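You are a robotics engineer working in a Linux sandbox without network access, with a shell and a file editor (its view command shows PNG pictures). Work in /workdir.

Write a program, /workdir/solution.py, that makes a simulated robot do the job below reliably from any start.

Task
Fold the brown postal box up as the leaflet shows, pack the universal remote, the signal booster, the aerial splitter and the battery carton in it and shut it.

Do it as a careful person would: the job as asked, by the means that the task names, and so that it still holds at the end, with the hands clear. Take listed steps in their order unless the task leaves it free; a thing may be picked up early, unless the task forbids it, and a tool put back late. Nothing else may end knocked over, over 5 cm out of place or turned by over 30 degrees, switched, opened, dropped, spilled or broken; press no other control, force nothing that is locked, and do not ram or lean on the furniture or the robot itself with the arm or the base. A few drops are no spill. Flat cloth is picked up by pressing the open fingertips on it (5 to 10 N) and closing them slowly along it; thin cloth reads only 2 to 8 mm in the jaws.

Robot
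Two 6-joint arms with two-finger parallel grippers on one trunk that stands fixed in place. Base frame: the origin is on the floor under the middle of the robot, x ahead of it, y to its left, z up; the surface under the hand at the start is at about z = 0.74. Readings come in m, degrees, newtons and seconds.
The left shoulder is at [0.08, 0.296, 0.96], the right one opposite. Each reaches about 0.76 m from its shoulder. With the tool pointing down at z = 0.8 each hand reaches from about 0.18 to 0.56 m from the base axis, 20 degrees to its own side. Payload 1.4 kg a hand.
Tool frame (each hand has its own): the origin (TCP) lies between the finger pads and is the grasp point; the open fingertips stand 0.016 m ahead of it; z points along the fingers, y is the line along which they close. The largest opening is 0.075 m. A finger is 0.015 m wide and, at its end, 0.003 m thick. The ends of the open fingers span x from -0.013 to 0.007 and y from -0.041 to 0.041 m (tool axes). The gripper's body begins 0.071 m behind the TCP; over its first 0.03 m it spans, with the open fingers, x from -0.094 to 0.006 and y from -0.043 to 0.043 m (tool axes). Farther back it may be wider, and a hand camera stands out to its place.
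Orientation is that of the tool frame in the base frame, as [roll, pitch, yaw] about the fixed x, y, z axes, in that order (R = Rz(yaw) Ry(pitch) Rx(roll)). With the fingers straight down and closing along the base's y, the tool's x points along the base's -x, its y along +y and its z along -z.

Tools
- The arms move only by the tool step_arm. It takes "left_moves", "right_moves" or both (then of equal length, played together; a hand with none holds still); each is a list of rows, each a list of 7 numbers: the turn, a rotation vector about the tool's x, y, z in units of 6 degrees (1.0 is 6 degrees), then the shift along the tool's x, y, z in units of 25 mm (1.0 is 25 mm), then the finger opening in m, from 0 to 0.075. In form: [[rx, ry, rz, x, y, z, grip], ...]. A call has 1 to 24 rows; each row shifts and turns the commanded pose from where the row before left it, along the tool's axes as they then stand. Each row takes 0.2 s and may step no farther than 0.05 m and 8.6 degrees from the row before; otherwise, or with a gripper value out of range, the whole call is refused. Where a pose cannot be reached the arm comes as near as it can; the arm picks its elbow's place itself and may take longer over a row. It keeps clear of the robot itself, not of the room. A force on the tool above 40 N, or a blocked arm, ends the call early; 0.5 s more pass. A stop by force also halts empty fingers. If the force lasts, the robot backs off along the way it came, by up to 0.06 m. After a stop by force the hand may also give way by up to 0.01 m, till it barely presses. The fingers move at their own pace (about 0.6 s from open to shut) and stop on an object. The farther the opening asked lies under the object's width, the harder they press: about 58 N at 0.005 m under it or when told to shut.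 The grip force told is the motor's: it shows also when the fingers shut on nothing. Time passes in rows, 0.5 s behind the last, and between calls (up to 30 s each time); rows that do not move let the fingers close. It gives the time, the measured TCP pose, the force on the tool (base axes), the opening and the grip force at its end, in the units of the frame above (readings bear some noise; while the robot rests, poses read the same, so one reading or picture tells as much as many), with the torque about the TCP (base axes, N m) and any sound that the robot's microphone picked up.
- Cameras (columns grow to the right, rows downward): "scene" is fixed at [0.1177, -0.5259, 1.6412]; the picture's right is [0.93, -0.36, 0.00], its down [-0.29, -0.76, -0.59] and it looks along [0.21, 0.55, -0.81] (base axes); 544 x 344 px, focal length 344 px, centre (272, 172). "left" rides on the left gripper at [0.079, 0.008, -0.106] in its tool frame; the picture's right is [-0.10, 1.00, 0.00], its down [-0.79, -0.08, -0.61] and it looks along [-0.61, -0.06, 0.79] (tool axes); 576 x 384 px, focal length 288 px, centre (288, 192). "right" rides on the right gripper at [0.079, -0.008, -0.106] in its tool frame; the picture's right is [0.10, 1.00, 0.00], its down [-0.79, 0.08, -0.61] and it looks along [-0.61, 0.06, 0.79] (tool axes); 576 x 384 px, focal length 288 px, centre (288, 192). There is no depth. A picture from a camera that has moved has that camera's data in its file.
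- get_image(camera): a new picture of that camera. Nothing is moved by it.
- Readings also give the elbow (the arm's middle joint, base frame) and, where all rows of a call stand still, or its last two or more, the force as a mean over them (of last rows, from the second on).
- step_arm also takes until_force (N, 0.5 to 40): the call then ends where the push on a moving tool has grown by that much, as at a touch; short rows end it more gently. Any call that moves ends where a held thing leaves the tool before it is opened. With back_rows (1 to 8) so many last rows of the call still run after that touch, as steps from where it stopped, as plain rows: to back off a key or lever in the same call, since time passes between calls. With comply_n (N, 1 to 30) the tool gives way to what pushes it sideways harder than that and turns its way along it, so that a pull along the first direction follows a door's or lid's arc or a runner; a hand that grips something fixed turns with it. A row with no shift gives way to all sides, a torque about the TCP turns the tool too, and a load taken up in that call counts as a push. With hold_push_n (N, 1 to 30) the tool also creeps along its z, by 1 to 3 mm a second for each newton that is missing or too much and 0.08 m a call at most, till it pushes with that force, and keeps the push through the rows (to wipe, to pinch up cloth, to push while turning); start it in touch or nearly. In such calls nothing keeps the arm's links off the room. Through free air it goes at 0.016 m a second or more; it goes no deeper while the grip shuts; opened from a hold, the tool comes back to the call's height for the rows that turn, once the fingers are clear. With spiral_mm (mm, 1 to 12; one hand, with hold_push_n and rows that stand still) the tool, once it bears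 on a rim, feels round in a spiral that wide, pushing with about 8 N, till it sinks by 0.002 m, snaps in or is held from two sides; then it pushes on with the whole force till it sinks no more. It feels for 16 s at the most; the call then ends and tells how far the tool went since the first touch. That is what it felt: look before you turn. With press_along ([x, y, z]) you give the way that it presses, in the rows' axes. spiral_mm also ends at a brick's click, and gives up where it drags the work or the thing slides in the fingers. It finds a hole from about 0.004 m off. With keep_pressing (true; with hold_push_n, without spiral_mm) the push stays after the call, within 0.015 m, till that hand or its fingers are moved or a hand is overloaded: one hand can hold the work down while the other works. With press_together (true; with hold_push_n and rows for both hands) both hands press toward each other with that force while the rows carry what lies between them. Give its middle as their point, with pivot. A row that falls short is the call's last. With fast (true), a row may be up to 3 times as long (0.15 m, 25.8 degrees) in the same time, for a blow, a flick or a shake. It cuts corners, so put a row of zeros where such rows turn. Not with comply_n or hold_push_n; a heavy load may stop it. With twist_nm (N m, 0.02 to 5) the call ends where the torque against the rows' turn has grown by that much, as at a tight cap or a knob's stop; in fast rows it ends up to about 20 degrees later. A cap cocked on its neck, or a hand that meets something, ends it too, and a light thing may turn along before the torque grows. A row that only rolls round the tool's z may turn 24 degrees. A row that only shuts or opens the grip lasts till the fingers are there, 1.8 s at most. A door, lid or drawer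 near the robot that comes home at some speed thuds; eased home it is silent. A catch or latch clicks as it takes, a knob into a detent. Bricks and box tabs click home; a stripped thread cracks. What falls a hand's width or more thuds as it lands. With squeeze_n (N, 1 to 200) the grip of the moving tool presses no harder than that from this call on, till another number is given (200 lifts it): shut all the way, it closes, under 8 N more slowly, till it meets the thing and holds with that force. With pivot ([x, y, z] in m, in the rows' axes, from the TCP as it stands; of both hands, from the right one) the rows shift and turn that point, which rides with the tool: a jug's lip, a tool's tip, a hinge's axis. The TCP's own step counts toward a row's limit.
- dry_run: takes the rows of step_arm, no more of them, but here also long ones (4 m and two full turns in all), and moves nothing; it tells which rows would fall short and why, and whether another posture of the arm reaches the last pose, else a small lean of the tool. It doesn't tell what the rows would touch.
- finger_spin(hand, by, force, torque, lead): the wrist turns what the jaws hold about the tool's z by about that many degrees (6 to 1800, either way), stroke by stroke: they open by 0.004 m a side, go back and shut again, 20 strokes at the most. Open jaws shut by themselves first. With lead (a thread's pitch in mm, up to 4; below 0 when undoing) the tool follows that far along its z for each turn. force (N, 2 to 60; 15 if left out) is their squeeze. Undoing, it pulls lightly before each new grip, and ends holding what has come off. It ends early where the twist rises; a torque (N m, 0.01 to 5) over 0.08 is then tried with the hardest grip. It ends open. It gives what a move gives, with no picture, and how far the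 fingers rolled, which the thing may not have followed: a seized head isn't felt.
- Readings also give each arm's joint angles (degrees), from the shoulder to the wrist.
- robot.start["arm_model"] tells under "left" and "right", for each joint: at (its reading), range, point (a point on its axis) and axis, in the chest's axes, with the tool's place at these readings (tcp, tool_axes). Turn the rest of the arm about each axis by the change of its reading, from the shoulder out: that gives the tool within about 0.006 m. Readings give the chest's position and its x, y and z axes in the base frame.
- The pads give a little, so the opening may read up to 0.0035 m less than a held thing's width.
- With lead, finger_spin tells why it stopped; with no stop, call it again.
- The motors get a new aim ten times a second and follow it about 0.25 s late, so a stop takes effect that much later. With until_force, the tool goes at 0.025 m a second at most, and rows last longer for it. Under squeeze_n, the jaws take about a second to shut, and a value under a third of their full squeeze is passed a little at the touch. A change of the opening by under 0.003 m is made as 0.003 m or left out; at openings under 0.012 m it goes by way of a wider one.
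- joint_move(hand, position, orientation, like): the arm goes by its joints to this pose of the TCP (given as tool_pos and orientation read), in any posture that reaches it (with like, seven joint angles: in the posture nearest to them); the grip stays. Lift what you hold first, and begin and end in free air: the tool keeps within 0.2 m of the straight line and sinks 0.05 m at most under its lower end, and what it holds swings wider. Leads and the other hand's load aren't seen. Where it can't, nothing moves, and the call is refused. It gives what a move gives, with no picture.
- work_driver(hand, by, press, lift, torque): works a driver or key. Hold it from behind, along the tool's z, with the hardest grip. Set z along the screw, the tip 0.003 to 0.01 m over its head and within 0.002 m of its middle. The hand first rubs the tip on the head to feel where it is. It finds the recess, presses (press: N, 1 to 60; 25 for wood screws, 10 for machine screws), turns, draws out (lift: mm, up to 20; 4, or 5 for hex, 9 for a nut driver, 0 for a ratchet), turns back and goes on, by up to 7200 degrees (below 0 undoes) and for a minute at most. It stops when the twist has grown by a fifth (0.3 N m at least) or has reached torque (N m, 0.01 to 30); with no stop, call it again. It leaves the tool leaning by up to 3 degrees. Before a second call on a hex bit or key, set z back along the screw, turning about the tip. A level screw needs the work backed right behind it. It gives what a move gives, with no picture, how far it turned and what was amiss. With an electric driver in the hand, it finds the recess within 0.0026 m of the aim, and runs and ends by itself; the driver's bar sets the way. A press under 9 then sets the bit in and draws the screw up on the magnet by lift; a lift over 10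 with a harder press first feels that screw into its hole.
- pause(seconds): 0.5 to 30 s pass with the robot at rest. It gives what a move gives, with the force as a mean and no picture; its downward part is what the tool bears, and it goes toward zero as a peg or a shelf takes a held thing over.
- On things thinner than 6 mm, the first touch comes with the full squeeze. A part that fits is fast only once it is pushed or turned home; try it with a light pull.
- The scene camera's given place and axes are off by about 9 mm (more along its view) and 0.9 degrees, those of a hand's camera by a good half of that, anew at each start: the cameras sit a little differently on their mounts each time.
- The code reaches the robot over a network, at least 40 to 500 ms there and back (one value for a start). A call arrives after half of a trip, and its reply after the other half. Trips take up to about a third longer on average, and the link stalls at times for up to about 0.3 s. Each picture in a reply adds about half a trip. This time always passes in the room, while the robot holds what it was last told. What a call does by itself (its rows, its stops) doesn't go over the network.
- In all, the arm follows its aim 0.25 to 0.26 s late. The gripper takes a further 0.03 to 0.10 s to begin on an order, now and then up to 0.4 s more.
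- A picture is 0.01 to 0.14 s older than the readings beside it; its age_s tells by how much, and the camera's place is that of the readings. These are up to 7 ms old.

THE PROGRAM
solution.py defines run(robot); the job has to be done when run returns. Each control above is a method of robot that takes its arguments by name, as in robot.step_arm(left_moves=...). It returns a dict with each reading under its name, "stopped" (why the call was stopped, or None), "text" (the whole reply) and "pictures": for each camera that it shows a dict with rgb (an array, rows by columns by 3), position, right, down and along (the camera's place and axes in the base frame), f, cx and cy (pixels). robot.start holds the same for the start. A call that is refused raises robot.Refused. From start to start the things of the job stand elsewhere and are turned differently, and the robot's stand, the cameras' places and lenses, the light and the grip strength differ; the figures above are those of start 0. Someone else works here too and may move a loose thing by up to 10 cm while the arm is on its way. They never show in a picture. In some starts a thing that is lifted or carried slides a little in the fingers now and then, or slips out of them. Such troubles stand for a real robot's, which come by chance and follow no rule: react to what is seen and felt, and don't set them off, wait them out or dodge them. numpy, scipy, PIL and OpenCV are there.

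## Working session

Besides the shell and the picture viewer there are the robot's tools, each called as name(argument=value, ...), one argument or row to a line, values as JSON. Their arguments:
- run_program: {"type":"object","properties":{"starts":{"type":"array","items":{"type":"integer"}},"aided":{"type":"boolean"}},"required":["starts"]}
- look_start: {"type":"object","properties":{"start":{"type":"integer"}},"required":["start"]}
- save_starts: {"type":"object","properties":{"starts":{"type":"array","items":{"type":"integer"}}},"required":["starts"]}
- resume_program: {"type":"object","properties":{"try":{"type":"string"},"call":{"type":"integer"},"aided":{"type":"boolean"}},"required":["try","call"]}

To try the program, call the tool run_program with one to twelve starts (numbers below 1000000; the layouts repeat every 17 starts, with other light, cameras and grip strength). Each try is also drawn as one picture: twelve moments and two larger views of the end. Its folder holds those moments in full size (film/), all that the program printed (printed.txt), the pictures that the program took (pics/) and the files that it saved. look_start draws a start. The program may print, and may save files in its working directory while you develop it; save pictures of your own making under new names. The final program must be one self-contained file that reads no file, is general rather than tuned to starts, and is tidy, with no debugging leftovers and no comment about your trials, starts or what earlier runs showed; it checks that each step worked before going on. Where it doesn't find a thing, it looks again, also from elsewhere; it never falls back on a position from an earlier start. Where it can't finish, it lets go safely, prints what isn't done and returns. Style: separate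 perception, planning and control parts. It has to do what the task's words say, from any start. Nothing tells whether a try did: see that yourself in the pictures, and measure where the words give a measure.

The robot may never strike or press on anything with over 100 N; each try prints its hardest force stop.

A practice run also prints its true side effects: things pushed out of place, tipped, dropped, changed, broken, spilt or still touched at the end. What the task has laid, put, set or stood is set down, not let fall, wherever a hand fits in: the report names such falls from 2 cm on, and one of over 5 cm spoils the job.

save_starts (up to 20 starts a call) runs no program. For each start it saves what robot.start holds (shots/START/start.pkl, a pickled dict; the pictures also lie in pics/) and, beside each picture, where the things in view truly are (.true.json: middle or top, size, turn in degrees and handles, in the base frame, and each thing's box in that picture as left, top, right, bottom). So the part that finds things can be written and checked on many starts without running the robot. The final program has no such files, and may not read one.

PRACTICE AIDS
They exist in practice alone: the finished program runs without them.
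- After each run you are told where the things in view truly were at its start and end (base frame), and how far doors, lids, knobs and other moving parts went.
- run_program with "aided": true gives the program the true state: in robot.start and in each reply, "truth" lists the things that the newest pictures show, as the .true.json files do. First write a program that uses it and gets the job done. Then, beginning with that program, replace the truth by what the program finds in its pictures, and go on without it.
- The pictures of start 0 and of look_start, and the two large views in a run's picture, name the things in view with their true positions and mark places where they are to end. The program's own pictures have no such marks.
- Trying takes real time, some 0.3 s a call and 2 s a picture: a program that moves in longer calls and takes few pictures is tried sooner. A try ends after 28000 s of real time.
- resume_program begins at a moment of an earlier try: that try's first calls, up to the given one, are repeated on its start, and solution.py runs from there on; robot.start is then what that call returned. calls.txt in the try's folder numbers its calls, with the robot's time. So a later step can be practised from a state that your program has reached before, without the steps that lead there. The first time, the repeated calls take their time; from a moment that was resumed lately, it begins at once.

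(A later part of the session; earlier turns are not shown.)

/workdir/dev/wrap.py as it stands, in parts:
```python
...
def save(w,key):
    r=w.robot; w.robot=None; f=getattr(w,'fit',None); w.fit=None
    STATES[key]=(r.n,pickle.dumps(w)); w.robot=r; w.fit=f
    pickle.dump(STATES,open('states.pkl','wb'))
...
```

View /workdir/tmp/v.png

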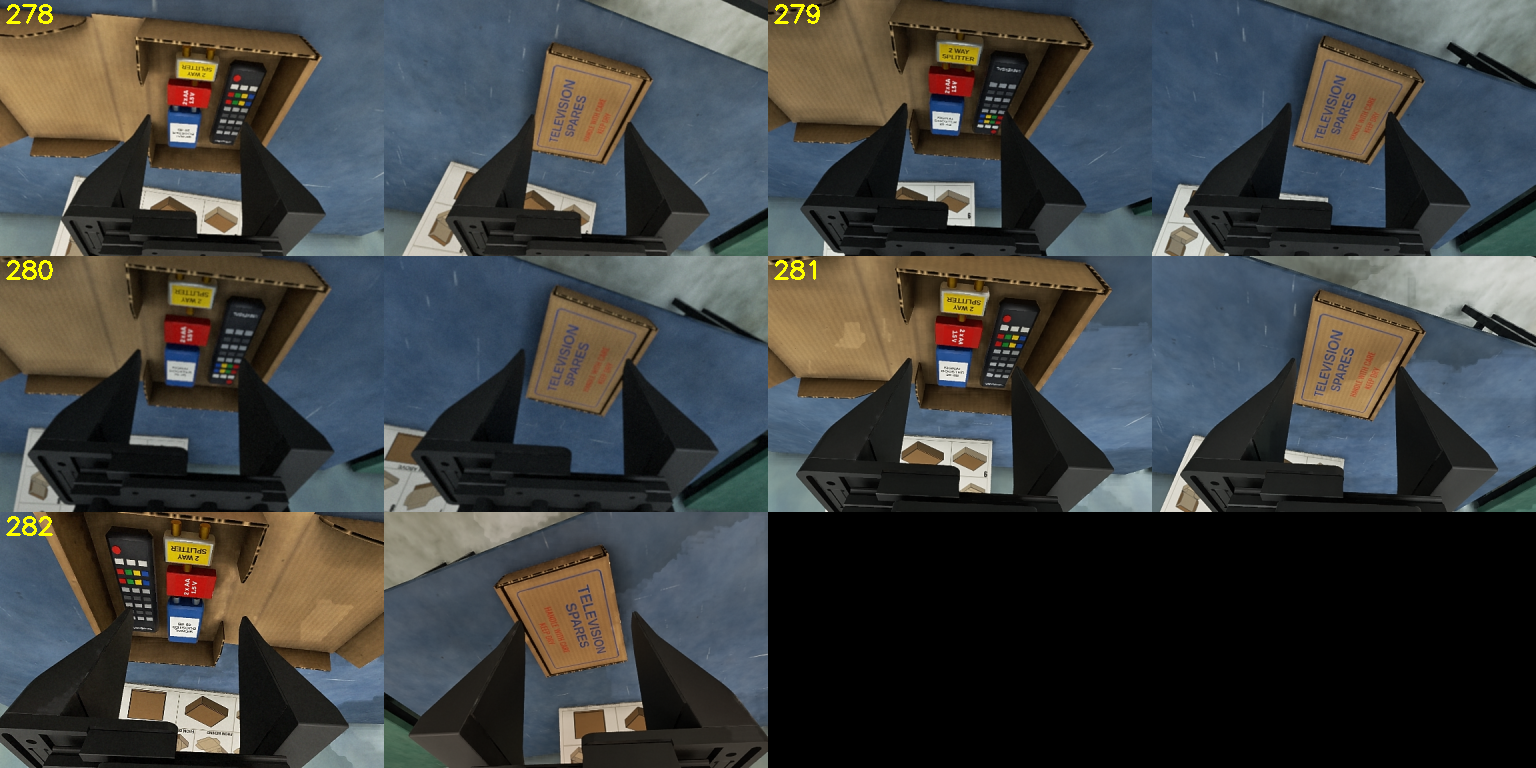

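```bash
cd /workdir && cmp solution.py backup/solution_148.py && echo same && wc -l solution.py && python3 -m py_compile solution.py && echo compiles && grep -nE "open\(|np\.load|pickle|imread|imwrite|truth" solution.py | head; ls; ls -d */ | head -50
```

```text
same
2348 solution.py
compiles
__pycache__
backup
build.py
dev
pics
runs
shots
solution.py
src
start0
tmp
__pycache__/
backup/
dev/
pics/
runs/
shots/
src/
start0/
tmp/
```

```bash
cd /workdir && find . -maxdepth 2 -type d -name "149_start*" | sort; find . -maxdepth 2 -type d -name "148_start*" | sort
```

```text
./runs/149_start278
./runs/149_start279
./runs/149_start280
./runs/149_start281
./runs/149_start282
./runs/148_start266
./runs/148_start267
./runs/148_start268
./runs/148_start269
./runs/148_start270
./runs/148_start271
./runs/148_start272
./runs/148_start273
./runs/148_start274
./runs/148_start275
./runs/148_start276
./runs/148_start277
```

```bash
cd /workdir && for s in 278 280 282; do echo "=== $s"; ls runs/149_start$s | head; grep -nE -i "slip|lost|left the|again|drop|fell|retry" runs/149_start$s/printed.txt | head -20; done; echo; tail -30 runs/149_start278/printed.txt
```

```text
=== 278
calls.txt
film
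film.png
pics
printed.txt
solution.py
1:packing the battery carton: the battery carton slipped out of the fingers
2:packing the battery carton: the battery carton slipped out of the fingers
3:packing the aerial splitter: the aerial splitter slipped out of the fingers
=== 280
calls.txt
film
film.png
pics
printed.txt
solution.py
1:raising the far side: the battery carton slipped out of the fingers
2:packing the battery carton: the battery carton slipped out of the fingers
=== 282
calls.txt
film
film.png
pics
printed.txt
solution.py
2:packing the battery carton: the battery carton slipped out of the fingers

packing the battery carton: the battery carton slipped out of the fingers
packing the battery carton: the battery carton slipped out of the fingers
packing the aerial splitter: the aerial splitter slipped out of the fingers
The box is folded, packed and shut.
```

```bash
cd /workdir && ls src; wc -l src/*; grep -n "squeeze\|SQUEEZE" solution.py | head -50
```

```text
__pycache__
control.py
folding.py
geometry.py
handling.py
job.py
models.py
perception.py
planning.py
surveying.py
      0 src/__pycache__
    243 src/control.py
    677 src/folding.py
     96 src/geometry.py
    185 src/handling.py
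    106 src/job.py
    146 src/models.py
    467 src/perception.py
    279 src/planning.py
    146 src/surveying.py
   2345 total
237:    def __init__(self, size, seen, squeeze, slot, nudge):
238:        self.size, self.seen, self.squeeze, self.slot, self.nudge = vec(*size) * MM, block(*seen), squeeze, slot, nudge
891:                self.move({arm: [Aim(T), Aim(back)]}, step=0.012, squeeze_n=200)
1424:    """Opens the jaws under the gentle squeeze, and only then lifts that limit."""
1430:    w.play({arm: [(arm.commanded, arm.grip)]}, squeeze_n=200)
1437:    w.move({arm: Aim(grasp.at(place), 0)}, rest=3, squeeze_n=thing.squeeze)
1671:        w.move({arm: [at(roll - dip, opening, grip, push) for roll, opening, grip in pinching]}, squeeze_n=15)
1677:                      at(20, 75, 75, 0, 22, 70), at(28, 75, 75, 0, 20, 100)]}, rest=2, squeeze_n=200)
1975:    w.move({arm: around(18, 9.8, grip=0)}, rest=7, squeeze_n=14)wc: src/__pycache__: Is a directory
```

```bash
cd /workdir && sed -n 228,262p solution.py; sed -n 1395,1590p solution.py
```

```text
def lying(x, y, yaw, level=TABLE):
    return pose([x, y, level], rot(EZ, yaw))


class Thing:
    """A thing to pack. The jaws close along its y; `seen` is the part with its colour, `slot` its place in the box."""

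    def __init__(self, size, seen, squeeze, slot, nudge):
        self.size, self.seen, self.squeeze, self.slot, self.nudge = vec(*size) * MM, block(*seen), squeeze, slot, nudge


THINGS = {
    'universal remote': Thing((140, 41, 19), (135, 40, 0, 18), 25, (0, -31), 0),
    'battery carton': Thing((31, 54, 16), (31, 54, 0, 16), 8, (18.5, 29), 0),
    'signal booster': Thing((92, 46, 22), (74, 46, 0, 22), 25, (-43, 29), -6),
    'aerial splitter': Thing((46, 48, 17), (20, 40, 16.5, 17), 25, (61, 25), 6),
}


# ======================================================================================================================
# Perception
# ======================================================================================================================


class Shot:
    """A picture with its camera's data and, from a hand's camera, the joint angles at which it was taken."""

    def __init__(self, name, picture, given_mount=None):
        self.name, self.rgb = name, picture['rgb']
        self.f, self.centre = picture['f'], np.array([picture['cx'], picture['cy']]) - 0.5
        U, _, V = np.linalg.svd(np.c_[picture['right'], picture['down'], picture['along']])
        self.camera = pose(picture['position'], U @ V)
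        self.gains, self.hidden = np.ones(3), np.zeros(self.rgb.shape[:2], bool)
def sight(w, arm, name):
    """A sighting of a thing from where the hand is, turned the way round in which it was last known, or None."""
    seen = find_thing(w.shoot(arm), name, arm.hidden, TABLE + CARD * MM * on_card(w, w.places[name]))
    if seen is not None and seen.place[:, 0] @ w.places[name][:, 0] < 0:
        seen.place = seen.place @ pose(vec(), rot(EZ, 180))
    return seen


def locate(w, name):
    """Looks at a thing from close by, searching for it if it is not where it was."""
    for height, turn in ((0.13, 0), (0.17, 25), (0.13, -25), (0.2, 0)):
        if name not in w.places:
            search(w, [name])
        arm = nearest_arm(w, w.places[name])
        stand_by(w, w.other(arm))
        w.rise(arm)
        reach(w, arm, Aim(viewpoint(arm, w.places[name], height, turn), OPEN), rest=3)
        seen = sight(w, arm, name)
        if seen is None:
            del w.places[name]
            continue
        w.places[name] = seen.place
        if seen.overlap > (0.8 if seen.quality > 10 else 0.6) and seen.share > 0.6:
            return
    if name not in w.places:
        raise Trouble(f'cannot see the {name} from close by')


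def let_go(w, arm, opening):
    """Opens the jaws under the gentle squeeze, and only then lifts that limit."""
    w.carrying, held = None, arm.opening
    for wider in (0.005, 0.009, 0.014):
        w.play({arm: [(arm.commanded, max(opening, held + wider))] * 4})
        if arm.opening > min(held + 0.002, OPEN - 0.002):
            break
    w.play({arm: [(arm.commanded, arm.grip)]}, squeeze_n=200)


def take_hold(w, name, grasp, place, height):
    """Lowers the hand around the thing from that height and shuts it. Returns whether the thing is held."""
    arm, thing = grasp.arm, THINGS[name]
    w.move({arm: [Aim(grasp.at(place, height), grasp.opening), Aim(grasp.at(place))]}, step=0.01, rest=2)
    w.move({arm: Aim(grasp.at(place), 0)}, rest=3, squeeze_n=thing.squeeze)
    if not -0.006 < arm.opening - thing.size[1] < 0.004:
        let_go(w, arm, grasp.opening)
        return False
    w.carrying, w.grasp, w.places[name] = name, grasp, place
    return True


def pick_up(w, name, grasp):
    """Returns whether the thing was where it had been seen and is now held."""
    arm, place = grasp.arm, w.places[name]
    stand_by(w, w.other(arm))
    reach(w, arm, Aim(grasp.at(place, 0.09), OPEN))
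    w.move({arm: Aim(grasp.view(place))}, rest=3)
    seen = sight(w, arm, name)
    if seen is None:
        return False
    if gap(seen.place, place)[0] > 0.015 or gap(seen.place, place)[1] > 12:
        w.places[name] = seen.place
        return False
    if seen.share > 0.7 and seen.overlap > 0.85:
        place = seen.place
    if not take_hold(w, name, grasp, place, 0.03):
        return False
    w.move({arm: Aim(grasp.at(place, 0.015))}, step=0.01)
    grasp.askew = 0
    return True


def holds(w):
    return w.grasp.arm.opening > THINGS[w.carrying].size[1] - 0.007


def carry(w, arm, goal, height):
    """Carries the held thing over the card to a height above a tool pose, straight in and out if that is far off."""
    start, level = arm.pose(), goal[2, 3] + max(height, w.headroom)
    way = [start, drawn_in(arm, start), drawn_in(arm, goal), goal] if gap(start, goal)[0] > 0.15 else [start, goal]
    way = [arm.within_reach(shifted(T, vec(z=level - T[2, 3]))) for T in way] + [shifted(goal, vec(z=height))]
    w.move({arm: [Aim(T) for T in way]}, step=0.035, rest=2)
    if not holds(w):
        raise Trouble(f'the {w.carrying} slipped out of the fingers')


def set_down(w, goal):
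    """Carries the held thing to a place on the table and leaves it there."""
    name, grasp, arm = w.carrying, w.grasp, w.grasp.arm
    carry(w, arm, grasp.at(goal), 0.035)
    w.move({arm: Aim(grasp.at(goal, -0.001))}, step=0.01, rest=2)
    let_go(w, arm, THINGS[name].size[1] + 0.016)
    w.places[name] = goal
    w.move({arm: Aim(grasp.at(goal, CARRY))})


def fetch(w, name):
    """Draws a thing that no grasp fits to a better place with a shut finger."""
    arm = nearest_arm(w, w.places[name])
    plan = plan_fetch(w, arm, name)
    if plan is None:
        raise Trouble(f'the {name} is out of reach')
    T, shift, push = plan
    way, length = unit(shift), np.linalg.norm(shift) + 0.025
    reach(w, arm, Aim(shifted(T, vec(z=0.06)), 0))
    w.move({arm: [Aim(T), Aim(T, force=-push * EZ)]}, step=0.008, rest=2)
    drag = push * (0.4 * way - EZ)
    w.move({arm: [Aim(shifted(T, d * way), force=drag) for d in np.linspace(0.01, length, 12)]}, rest=1)
    w.move({arm: [Aim(shifted(T, vec(z=z) + (length - back) * way))
                  for back, z in ((0, 0), (0.005, 0.02), (0.005, 0.1))]})
    w.places[name] = shifted(w.places[name], shift)


def set_aside(w, name, zone):
    """Moves a thing to a free place outside the zone, from which it can be packed."""
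    for _ in range(TRIES):
        locate(w, name)
        grasp = plan_grasp(w, name)
        if grasp is None:
            fetch(w, name)
            continue
        goal = parking_place(w, name, grasp, zone)
        if goal is None:
            raise Trouble(f'there is no room to put the {name} aside')
        if pick_up(w, name, grasp):
            set_down(w, goal)
            return
    raise Trouble(f'cannot take hold of the {name}')


def put_in_box(w, name, grasp):
    arm, thing = grasp.arm, THINGS[name]

    def at(aside, height, grip=None):
        return Aim(grasp.at(slot(w, name, grasp.turn, aside), height), grip)

    def lay_down(*way):
        w.move({arm: [*way, at(-thing.nudge / 2, 0.002), at(0, -0.001)]}, step=0.01, rest=2)
        let_go(w, arm, thing.size[1] + 0.005)
        w.places[name] = slot(w, name, grasp.turn)
        w.move({arm: [at(0, 0.03), at(0, 0.06)]}, step=0.012)
        w.move({arm: at(0, 0.1, OPEN)}, rest=2)
        seen = sight(w, arm, name)
        if seen is None or not in_box(w, name, seen.place):
            raise Trouble(f'the {name} is not seen to lie in the box')
        w.places[name] = seen.place

    carry(w, arm, at(thing.nudge, 0).T, CARRY)
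    w.look(arm)
    lay_down(at(thing.nudge, CARRY), at(thing.nudge, 0.004))
    grasp.opening = thing.size[1] + 0.01
    if under_wing(w, name) and take_hold(w, name, grasp, w.places[name], CARRY):
        lay_down(at(-thing.nudge, 0.002))
    w.packed.append(name)


def pack(w, name):
    for _ in range(TRIES):
        locate(w, name)
        grasp = plan_grasp(w, name, packing_tilts(w, name))
        leaves_room = len(w.packed) == len(THINGS) - 1 or gap(w.places[name], slot(w, name, 0))[0] < 0.012
        if in_box(w, name, w.places[name]) and (grasp is None or leaves_room):
            w.packed.append(name)
            return
        if grasp is None and plan_grasp(w, name) is None:
            fetch(w, name)
        elif grasp is None:
            set_aside(w, name, work_zone(w.box))
        elif pick_up(w, name, grasp):
            put_in_box(w, name, grasp)
            return
    raise Trouble(f'cannot take hold of the {name}')


# ======================================================================================================================
# Steps: folding the box
# ======================================================================================================================


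class Hold:
    """A shut hand that presses the box down at a spot while the other one works."""

    def __init__(self, w, arm, spot, tilt=32, push=20):
        self.w, self.arm, self.spot, self.push = w, arm, spot, push
        self.R = tool(EX, EY if arm is w.front_hand else -EY, tilt)

    def at(self, height, push=0.0):
        return self.w.aim(self.spot + vec(z=height), self.R, grip=0, force=vec(z=-push))

    def press(self):
        self.w.move({self.arm: self.at(12)})
        self.w.move({self.arm: [self.at(3), self.at(3, self.push)]}, step=0.006)

    def ease(self):
        self.w.move({self.arm: [self.at(3), self.at(12)]}, step=0.01)

    def __enter__(self):
```

```bash
cd /workdir && sed -n 440,490p runs/149_start278/calls.txt | cut -c1-260; echo ...; sed -n 50,66p runs/149_start280/calls.txt | cut -c1-260
```

```text
440 766.8 s get_image
441 769.0 s step_arm
442 770.7 s step_arm
443 770.8 s get_image
444 773.2 s step_arm
445 776.1 s step_arm
446 777.2 s step_arm
447 779.7 s step_arm
448 781.2 s step_arm
449 783.0 s step_arm
450 783.9 s step_arm
451 784.8 s step_arm
452 786.8 s step_arm
453 787.6 s joint_move
454 790.5 s step_arm
455 791.4 s joint_move
456 791.5 s get_image
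457 792.8 s step_arm
458 795.0 s step_arm
459 797.9 s step_arm
460 798.1 s get_image
461 799.3 s step_arm
462 801.6 s step_arm
463 802.6 s step_arm
464 805.3 s step_arm
465 805.4 s get_image
466 807.6 s step_arm
467 809.3 s step_arm
468 809.5 s get_image
469 811.8 s step_arm
470 814.7 s step_arm
471 815.8 s step_arm
472 820.2 s step_arm
473 821.6 s step_arm
474 823.5 s step_arm
475 824.4 s step_arm
476 825.3 s step_arm
477 827.6 s step_arm
478 828.4 s joint_move
479 831.3 s step_arm
480 832.2 s joint_move
481 832.4 s get_image
482 833.6 s step_arm
483 835.9 s step_arm
484 838.7 s step_arm
485 838.9 s get_image
486 840.1 s step_arm
487 842.4 s step_arm
488 843.2 s step_arm
489 845.9 s step_arm
490 846.1 s get_image
...
50 82.7 s step_arm
51 83.6 s step_arm
52 86.0 s step_arm
53 87.3 s step_arm
54 89.4 s step_arm
55 90.4 s step_arm
56 91.3 s step_arm
57 93.5 s step_arm
58 94.2 s joint_move
59 96.6 s step_arm
60 97.4 s joint_move
61 97.4 s get_image
62 99.0 s step_arm
63 100.8 s step_arm
64 104.3 s step_arm
65 104.3 s get_image
66 105.9 s step_arm
```

```bash
cd /workdir && grep -H "slipped" runs/*/printed.txt | sed -E 's#runs/([0-9]+)_start([0-9]+)[^:]*:#\1 \2 #' | awk '$1>=100' | sort -n | cut -c1-140; echo; grep -h "slipped" runs/*/printed.txt | grep -oE "the (battery carton|aerial splitter|signal booster|universal remote) slipped" | sort | uniq -c
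```

```text
107 213 packing the signal booster: the signal booster slipped out of the fingers
113 44 OK 7 ['[84] raising the far side: the aerial splitter slipped out of the fingers'] bear+=88 side+=88 fear+=83 bear-=89 side-=86 fear-
113 44 OK 8 ['[84] raising the far side: the aerial splitter slipped out of the fingers'] bear+=88 side+=89 inner=87 rim=92 front=89 fear+=9
115 211 FAILED 8 ['[338] folding and locking the front wall: the finger has slipped off the front wall']
119 221 packing the battery carton: the battery carton slipped out of the fingers
120 235 packing the universal remote: the universal remote slipped out of the fingers
127 204 OK 18 ['[435] packing the battery carton: the battery carton slipped out of the fingers'] inner=87 rim=92 flap=86 front=89 fear-=90 
127 211 OK 18 ['[309] laying the lid down: the left arm cannot reach [ 0.4 -0.1  0.8]', '[467] packing the battery carton: the battery carto
127 231 FAILED 14 ['[455] packing the universal remote: the box is not where, or not as, it was last seen', '[457] freeing the hands: stoppe
130 231 OK 18 ['[492] packing the signal booster: the signal booster slipped out of the fingers'] wing+=90 bear+=89 side+=90 inner=87 lid=93
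130 235 OK 18 ['[93] raising the near side: the signal booster slipped out of the fingers'] flap=86 lid=94 wing+=91 wing-=96 fear+=90 back=8
130 76 OK 18 ['[436] packing the signal booster: the signal booster slipped out of the fingers'] wing+=90 flap=87 lid=92 bear+=89 back=87 fe
132 249 packing the signal booster: the signal booster slipped out of the fingers
132 251 raising the far side: the battery carton slipped out of the fingers
141 263 packing the aerial splitter: the aerial splitter slipped out of the fingers
149 278 packing the aerial splitter: the aerial splitter slipped out of the fingers
149 278 packing the battery carton: the battery carton slipped out of the fingers
149 278 packing the battery carton: the battery carton slipped out of the fingers
149 280 packing the battery carton: the battery carton slipped out of the fingers
149 280 raising the far side: the battery carton slipped out of the fingers
149 282 packing the battery carton: the battery carton slipped out of the fingers

      5 the aerial splitter slipped
     14 the battery carton slipped
      9 the signal booster slipped
     10 the universal remote slipped
```

```bash
cd /workdir && ls runs/149_start278/pics | sed -n 1,400p | tr '\n' ' ' | cut -c1-3000
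```

```text
000_left.json 000_left.png 000_right.json 000_right.png 000_scene.json 000_scene.png 002_left.json 002_left.png 003_right.json 003_right.png 006_left.json 006_left.png 007_right.json 007_right.png 009_left.json 009_left.png 010_right.json 010_right.png 011_scene.json 011_scene.png 018_left.json 018_left.png 021_left.json 021_left.png 023_left.json 023_left.png 025_left.json 025_left.png 028_left.json 028_left.png 030_left.json 030_left.png 033_left.json 033_left.png 038_right.json 038_right.png 040_right.json 040_right.png 043_right.json 043_right.png 045_right.json 045_right.png 047_right.json 047_right.png 050_right.json 050_right.png 052_right.json 052_right.png 059_right.json 059_right.png 062_right.json 062_right.png 079_right.json 079_right.png 083_right.json 083_right.png 099_right.json 099_right.png 106_right.json 106_right.png 109_right.json 109_right.png 116_right.json 116_right.png 121_left.json 121_left.png 123_left.json 123_left.png 130_left.json 130_left.png 137_left.json 137_left.png 145_left.json 145_left.png 151_right.json 151_right.png 158_right.json 158_right.png 162_left.json 162_left.png 165_left.json 165_left.png 171_left.json 171_left.png 178_left.json 178_left.png 186_left.json 186_left.png 196_left.json 196_left.png 202_left.json 202_left.png 213_left.json 213_left.png 218_left.json 218_left.png 229_right.json 229_right.png 234_right.json 234_right.png 244_right.json 244_right.png 250_right.json 250_right.png 266_right.json 266_right.png 272_left.json 272_left.png 275_left.json 275_left.png 281_left.json 281_left.png 288_left.json 288_left.png 292_left.json 292_left.png 299_left.json 299_left.png 327_left.json 327_left.png 333_right.json 333_right.png 335_right.json 335_right.png 341_right.json 341_right.png 348_right.json 348_right.png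 359_left.json 359_left.png 364_left.json 364_left.png 379_right.json 379_right.png 385_right.json 385_right.png 387_right.json 387_right.png 393_right.json 393_right.png 400_right.json 400_right.png 407_right.json 407_right.png 409_right.json 409_right.png 417_right.json 417_right.png 423_right.json 423_right.png 425_right.json 425_right.png 431_right.json 431_right.png 437_right.json 437_right.png 445_right.json 445_right.png 449_right.json 449_right.png 457_right.json 457_right.png 464_right.json 464_right.png 471_left.json 471_left.png 474_left.json 474_left.png 479_left.json 479_left.png 486_left.json 486_left.png 489_left.json 489_left.png 492_left.json 492_left.png 505_right.json 505_right.png 509_left.json 509_left.png 515_left.json 515_left.png 518_left.json 518_left.png 531_right.json 531_right.png 535_left.json 535_left.png 541_left.json 541_left.png 545_left.json 545_left.png 546_right.json 546_right.png 548_left.json 548_left.png 549_right.json 549_right.png 551_left.json 551_left.png 552_right.json 552_right.png 557_left.json 557_left.png 560_left.json 560_left.png 563_left.json 563_left.png 575_left.json 575_left.png 578_left.json 578_left.png 583_left.json 583_left.png 589_l
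```

View /workdir/runs/149_start278/film.png

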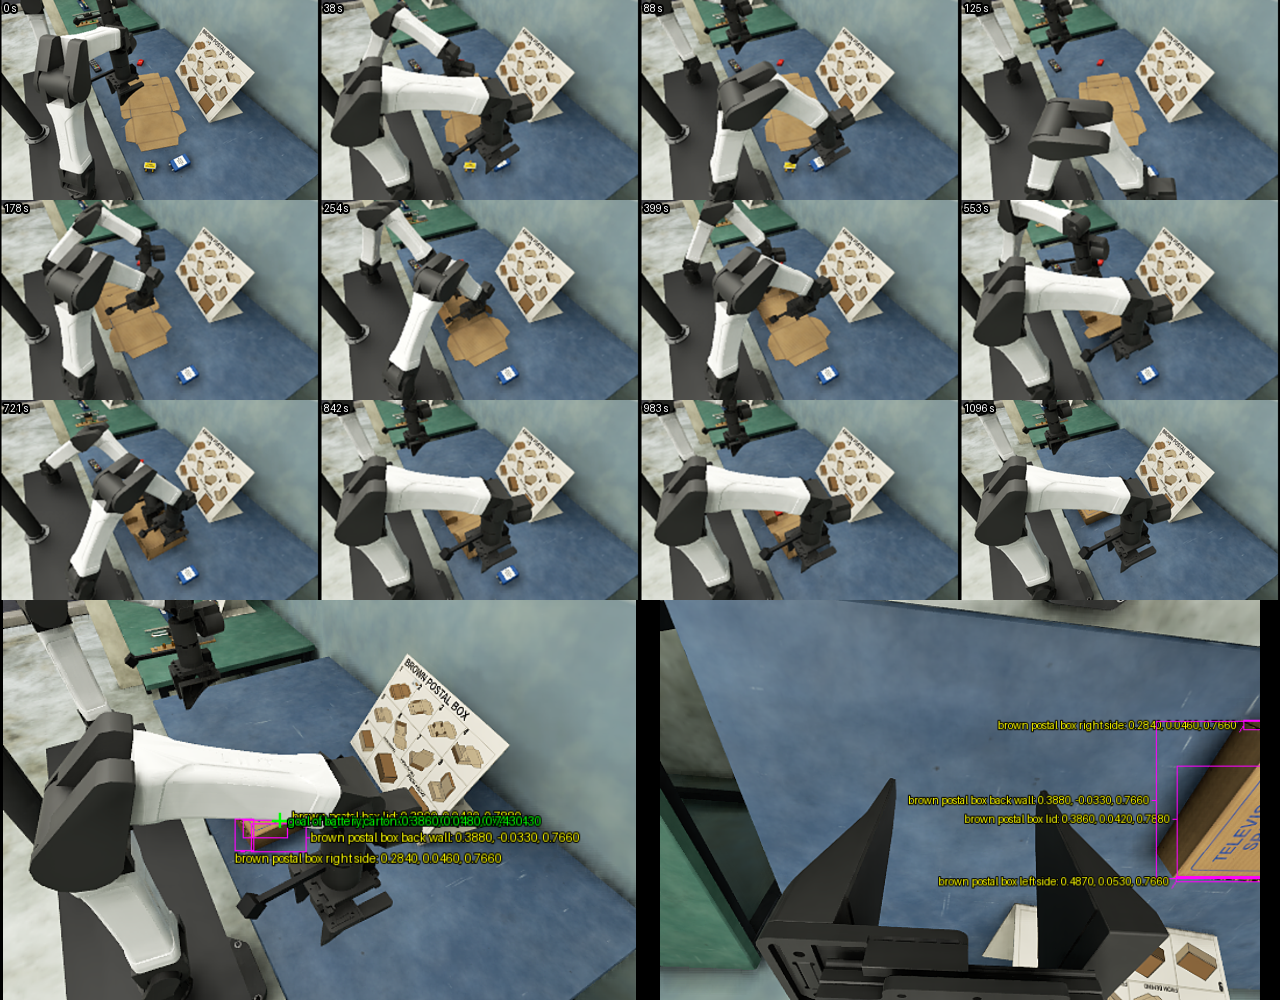

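```bash
cd /workdir && ls runs/149_start280/pics/*.png | xargs -n1 basename | tr '\n' ' ' | cut -c1-2500; echo; echo; ls runs/149_start282/pics/*.png | xargs -n1 basename | awk -F_ '$1>470 && $1<560' | tr '\n' ' '
python3 - <<'E'
from PIL import Image, ImageDraw
import glob,os
d='runs/149_start278/pics/'
names=['471_left','474_left','479_left','486_left','489_left','492_left','509_left','515_left','518_left','535_left','541_left','545_left']
W,H=432,288
im=Image.new('RGB',(W*4,H*3))
for i,n in enumerate(names):
    p=Image.open(d+n+'.png').convert('RGB').resize((W,H))
    ImageDraw.Draw(p).text((4,4),n,fill=(255,255,0))
    im.paste(p,(W*(i%4),H*(i//4)))
im.save('tmp/slips278.png')
E
```

```text
000_left.png 000_right.png 000_scene.png 002_left.png 003_right.png 005_left.png 006_right.png 009_left.png 010_right.png 011_scene.png 018_left.png 021_left.png 023_left.png 025_left.png 028_left.png 033_right.png 035_right.png 038_right.png 040_right.png 042_right.png 045_right.png 047_right.png 054_left.png 058_left.png 074_right.png 079_left.png 085_left.png 088_left.png 104_right.png 112_right.png 116_left.png 118_left.png 125_left.png 132_left.png 140_left.png 146_right.png 153_right.png 157_left.png 160_left.png 166_left.png 173_left.png 181_left.png 191_left.png 197_left.png 207_left.png 213_left.png 224_right.png 228_right.png 239_right.png 245_right.png 261_right.png 267_left.png 270_left.png 276_left.png 283_left.png 287_left.png 294_left.png 322_left.png 328_right.png 334_right.png 337_right.png 339_right.png 346_right.png 352_right.png 364_left.png 368_left.png 383_right.png 389_right.png 391_right.png 398_right.png 404_right.png 411_right.png 418_right.png 420_right.png 426_right.png 432_right.png 440_right.png 444_right.png 452_right.png 459_right.png 466_left.png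 469_left.png 474_left.png 480_left.png 484_left.png 487_left.png 500_right.png 504_left.png 509_left.png 512_left.png 518_left.png 524_left.png 529_right.png 532_right.png 537_right.png 544_right.png 552_right.png 555_right.png 558_right.png 561_right.png 573_right.png 576_right.png 581_right.png 587_right.png 591_left.png 595_right.png 605_left.png 608_right.png 627_right.png 


472_left.png 480_left.png 484_left.png 492_left.png 498_left.png 506_left.png 509_left.png 514_left.png 520_left.png 523_left.png 527_left.png 539_left.png 544_right.png 549_left.png 553_left.png 554_right.png 557_left.png 558_right.png 
```

View /workdir/tmp/slips278.png

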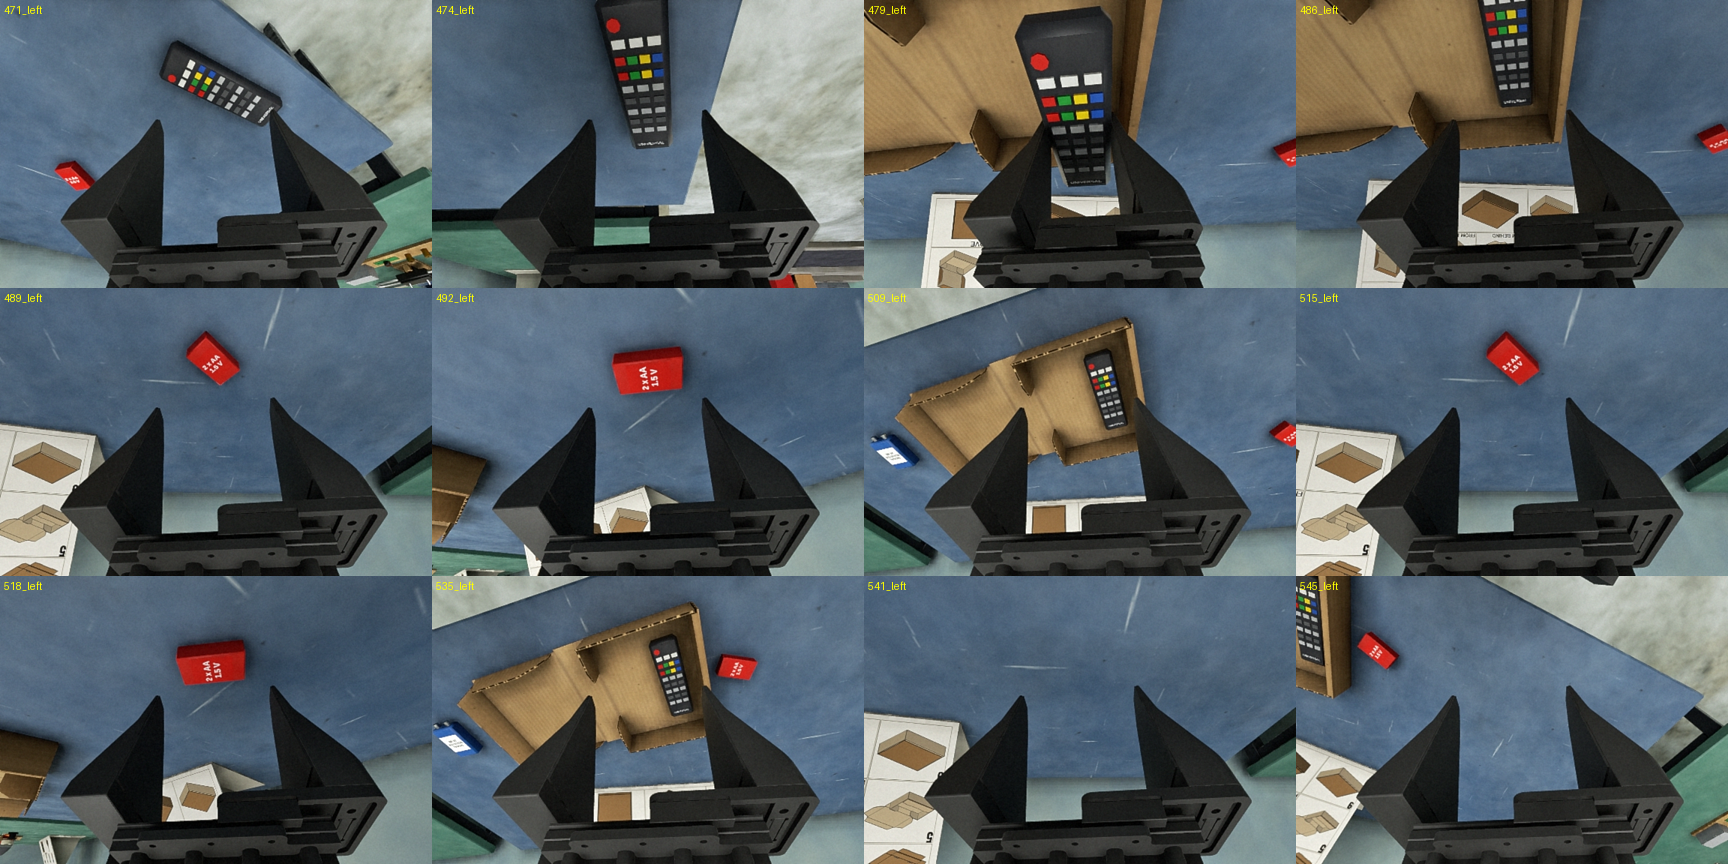

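```bash
cd /workdir && ls runs/149_start278/pics/*.png | xargs -n1 basename | awk -F_ '$1>556 && $1<700' | tr '\n' ' '
python3 - <<'E'
from PIL import Image, ImageDraw
rows=[('280',['054_left','058_left','079_left','085_left']),
      ('280',['484_left','487_left','504_left','509_left']),
      ('282',['520_left','523_left','527_left','539_left']),
      ('282',['549_left','553_left','557_left','558_right'])]
W,H=432,288
im=Image.new('RGB',(W*4,H*len(rows)))
for r,(s,names) in enumerate(rows):
    for i,n in enumerate(names):
        p=Image.open(f'runs/149_start{s}/pics/{n}.png').convert('RGB').resize((W,H))
        ImageDraw.Draw(p).text((4,4),s+' '+n,fill=(255,255,0))
        im.paste(p,(W*i,H*r))
im.save('tmp/slips280_282.png')
import glob,os
fs=[f for f in sorted(glob.glob('runs/149_start278/pics/*.png')) if 600<int(os.path.basename(f)[:3])<680][:16]
im=Image.new('RGB',(W*4,H*4))
for i,f in enumerate(fs):
    p=Image.open(f).convert('RGB').resize((W,H))
    ImageDraw.Draw(p).text((4,4),os.path.basename(f),fill=(255,255,0))
    im.paste(p,(W*(i%4),H*(i//4)))
im.save('tmp/slips278b.png')
E
```

```text
557_left.png 560_left.png 563_left.png 575_left.png 578_left.png 583_left.png 589_left.png 594_right.png 597_right.png 602_right.png 609_right.png 612_right.png 615_right.png 627_right.png 632_left.png 638_right.png 641_right.png 646_right.png 652_right.png 656_left.png 660_right.png 670_left.png 673_right.png 688_right.png 
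```

View /workdir/tmp/slips280_282.png

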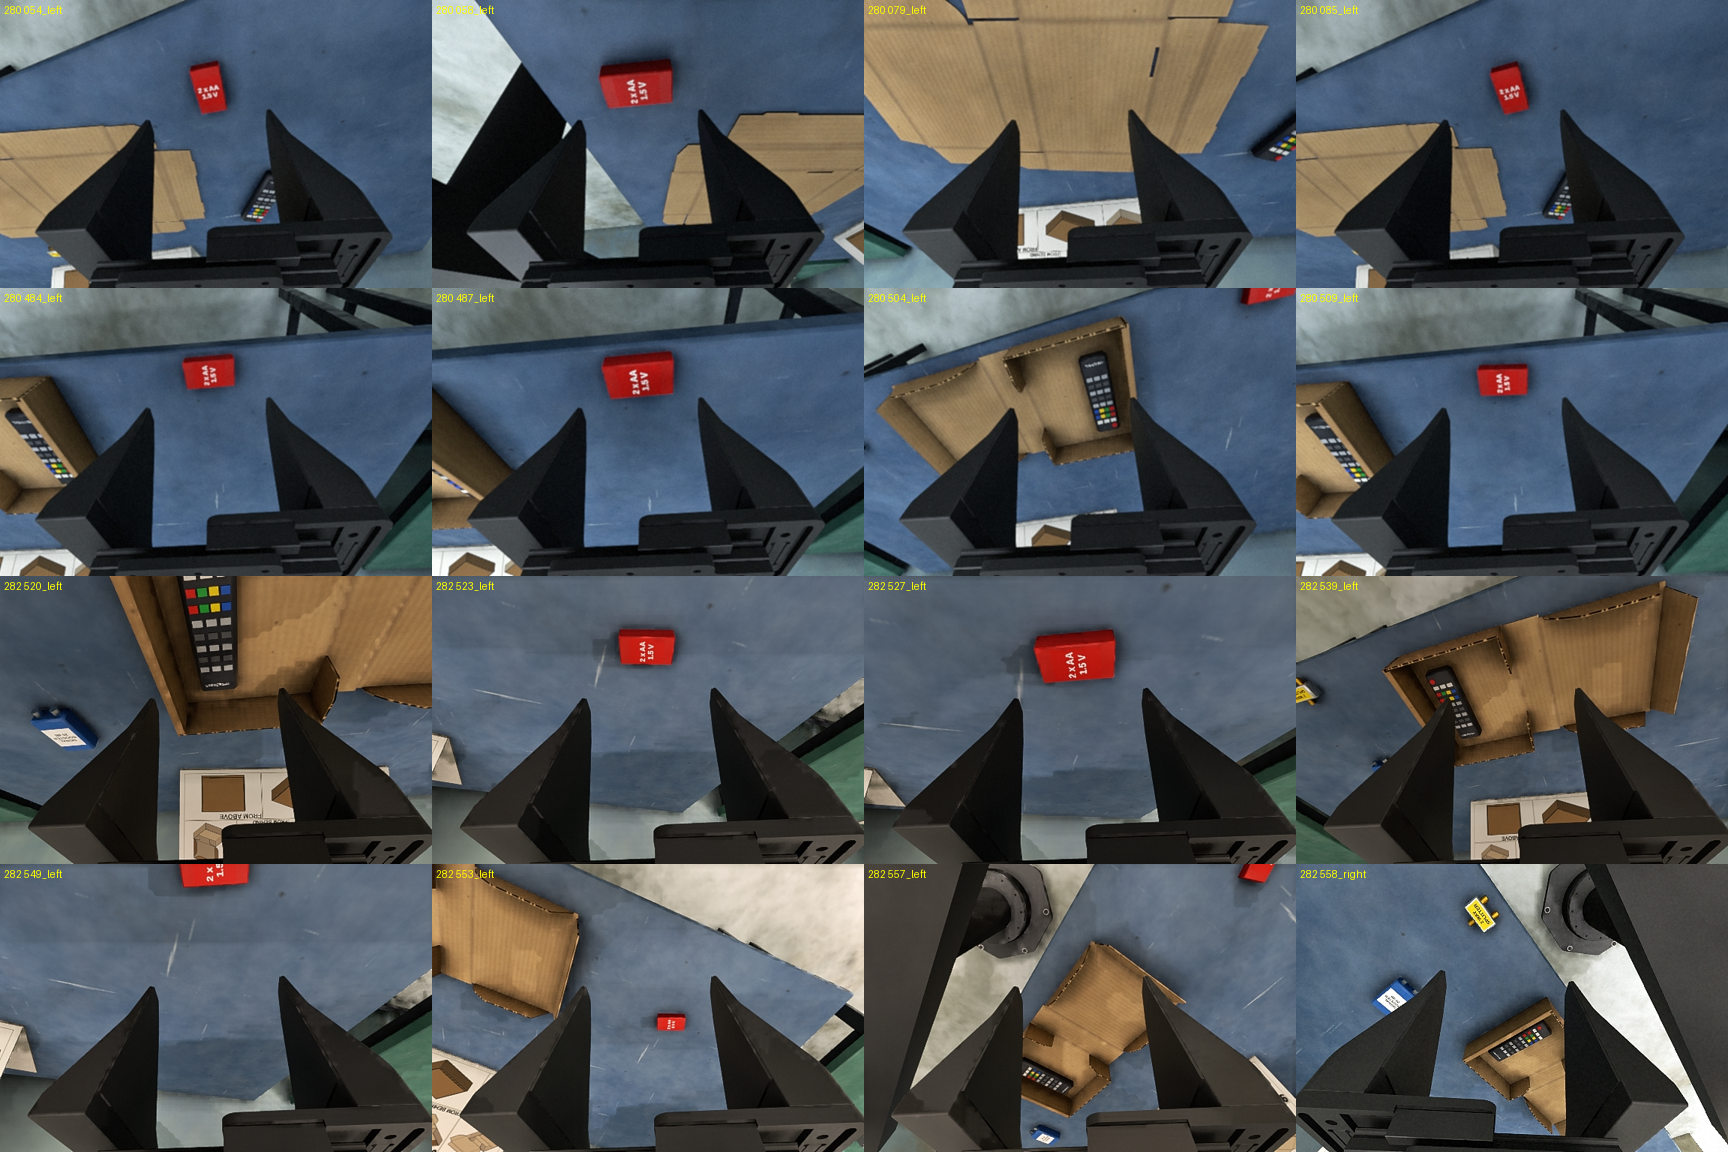

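View /workdir/tmp/slips278b.png

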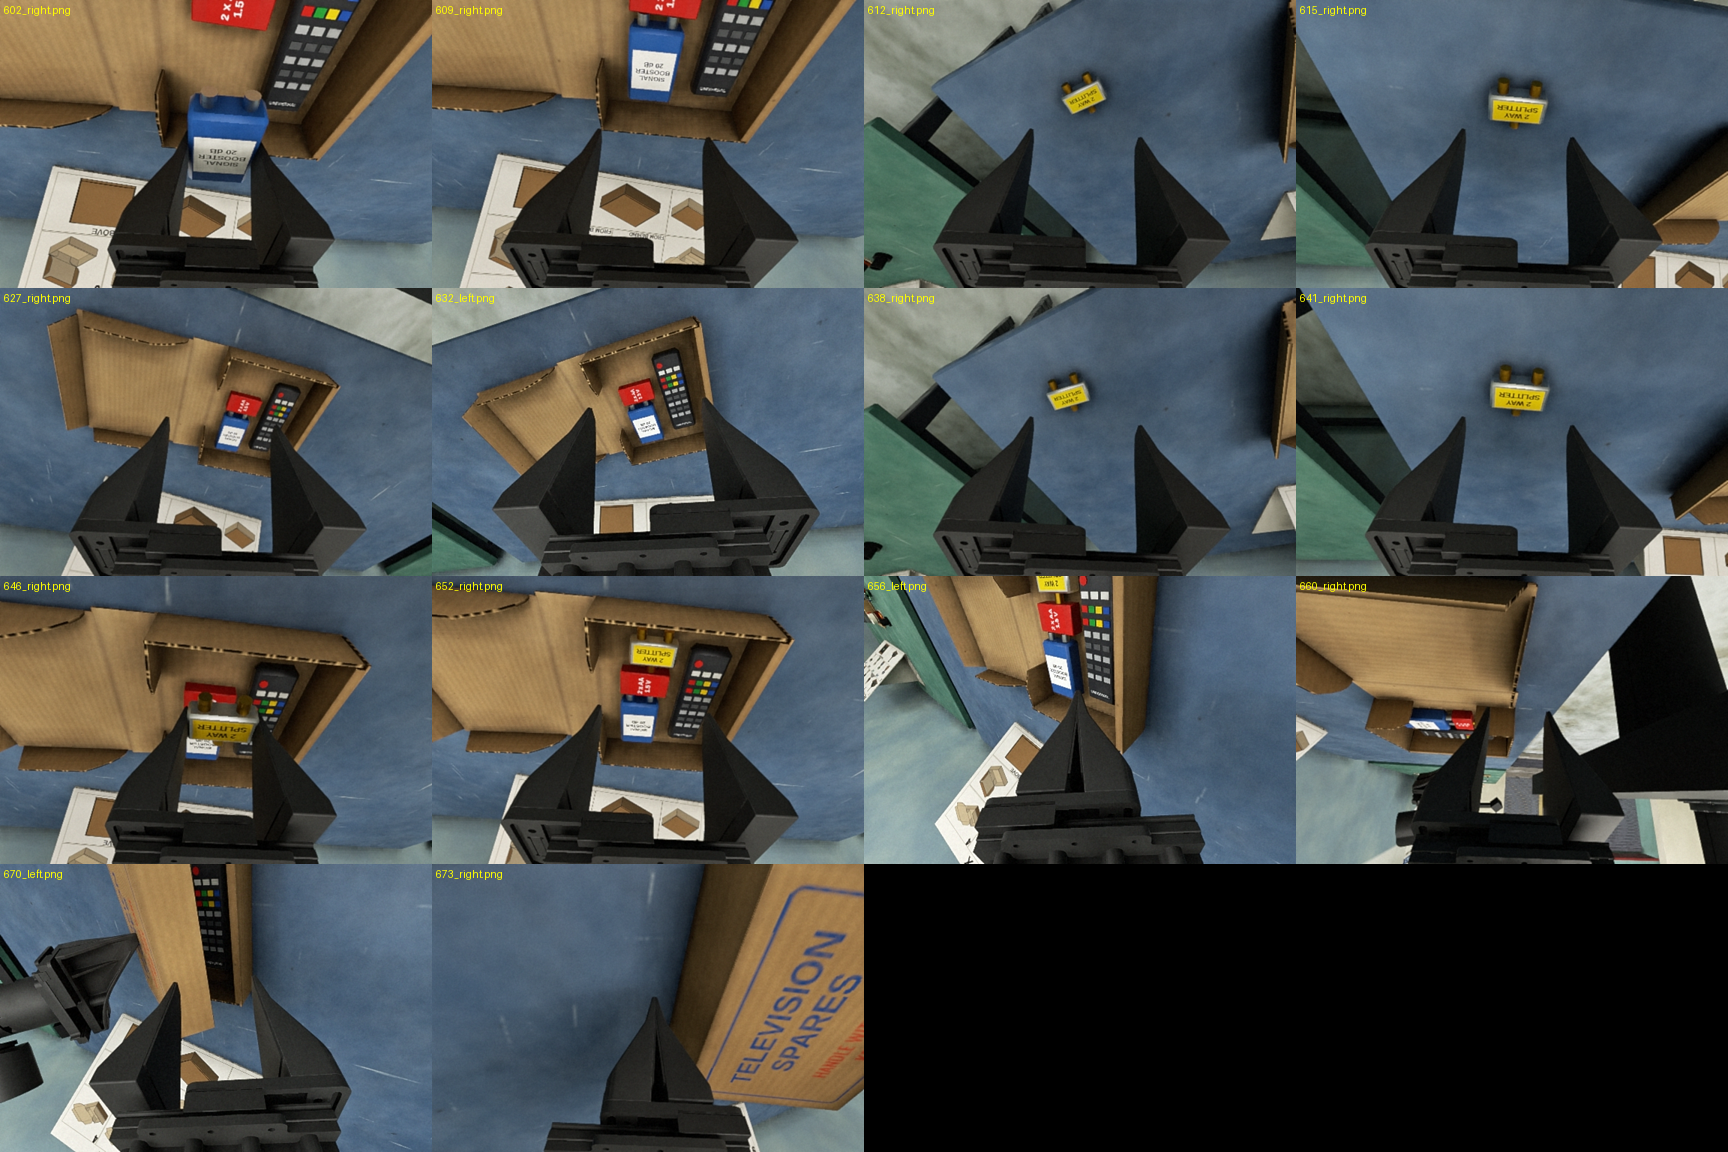

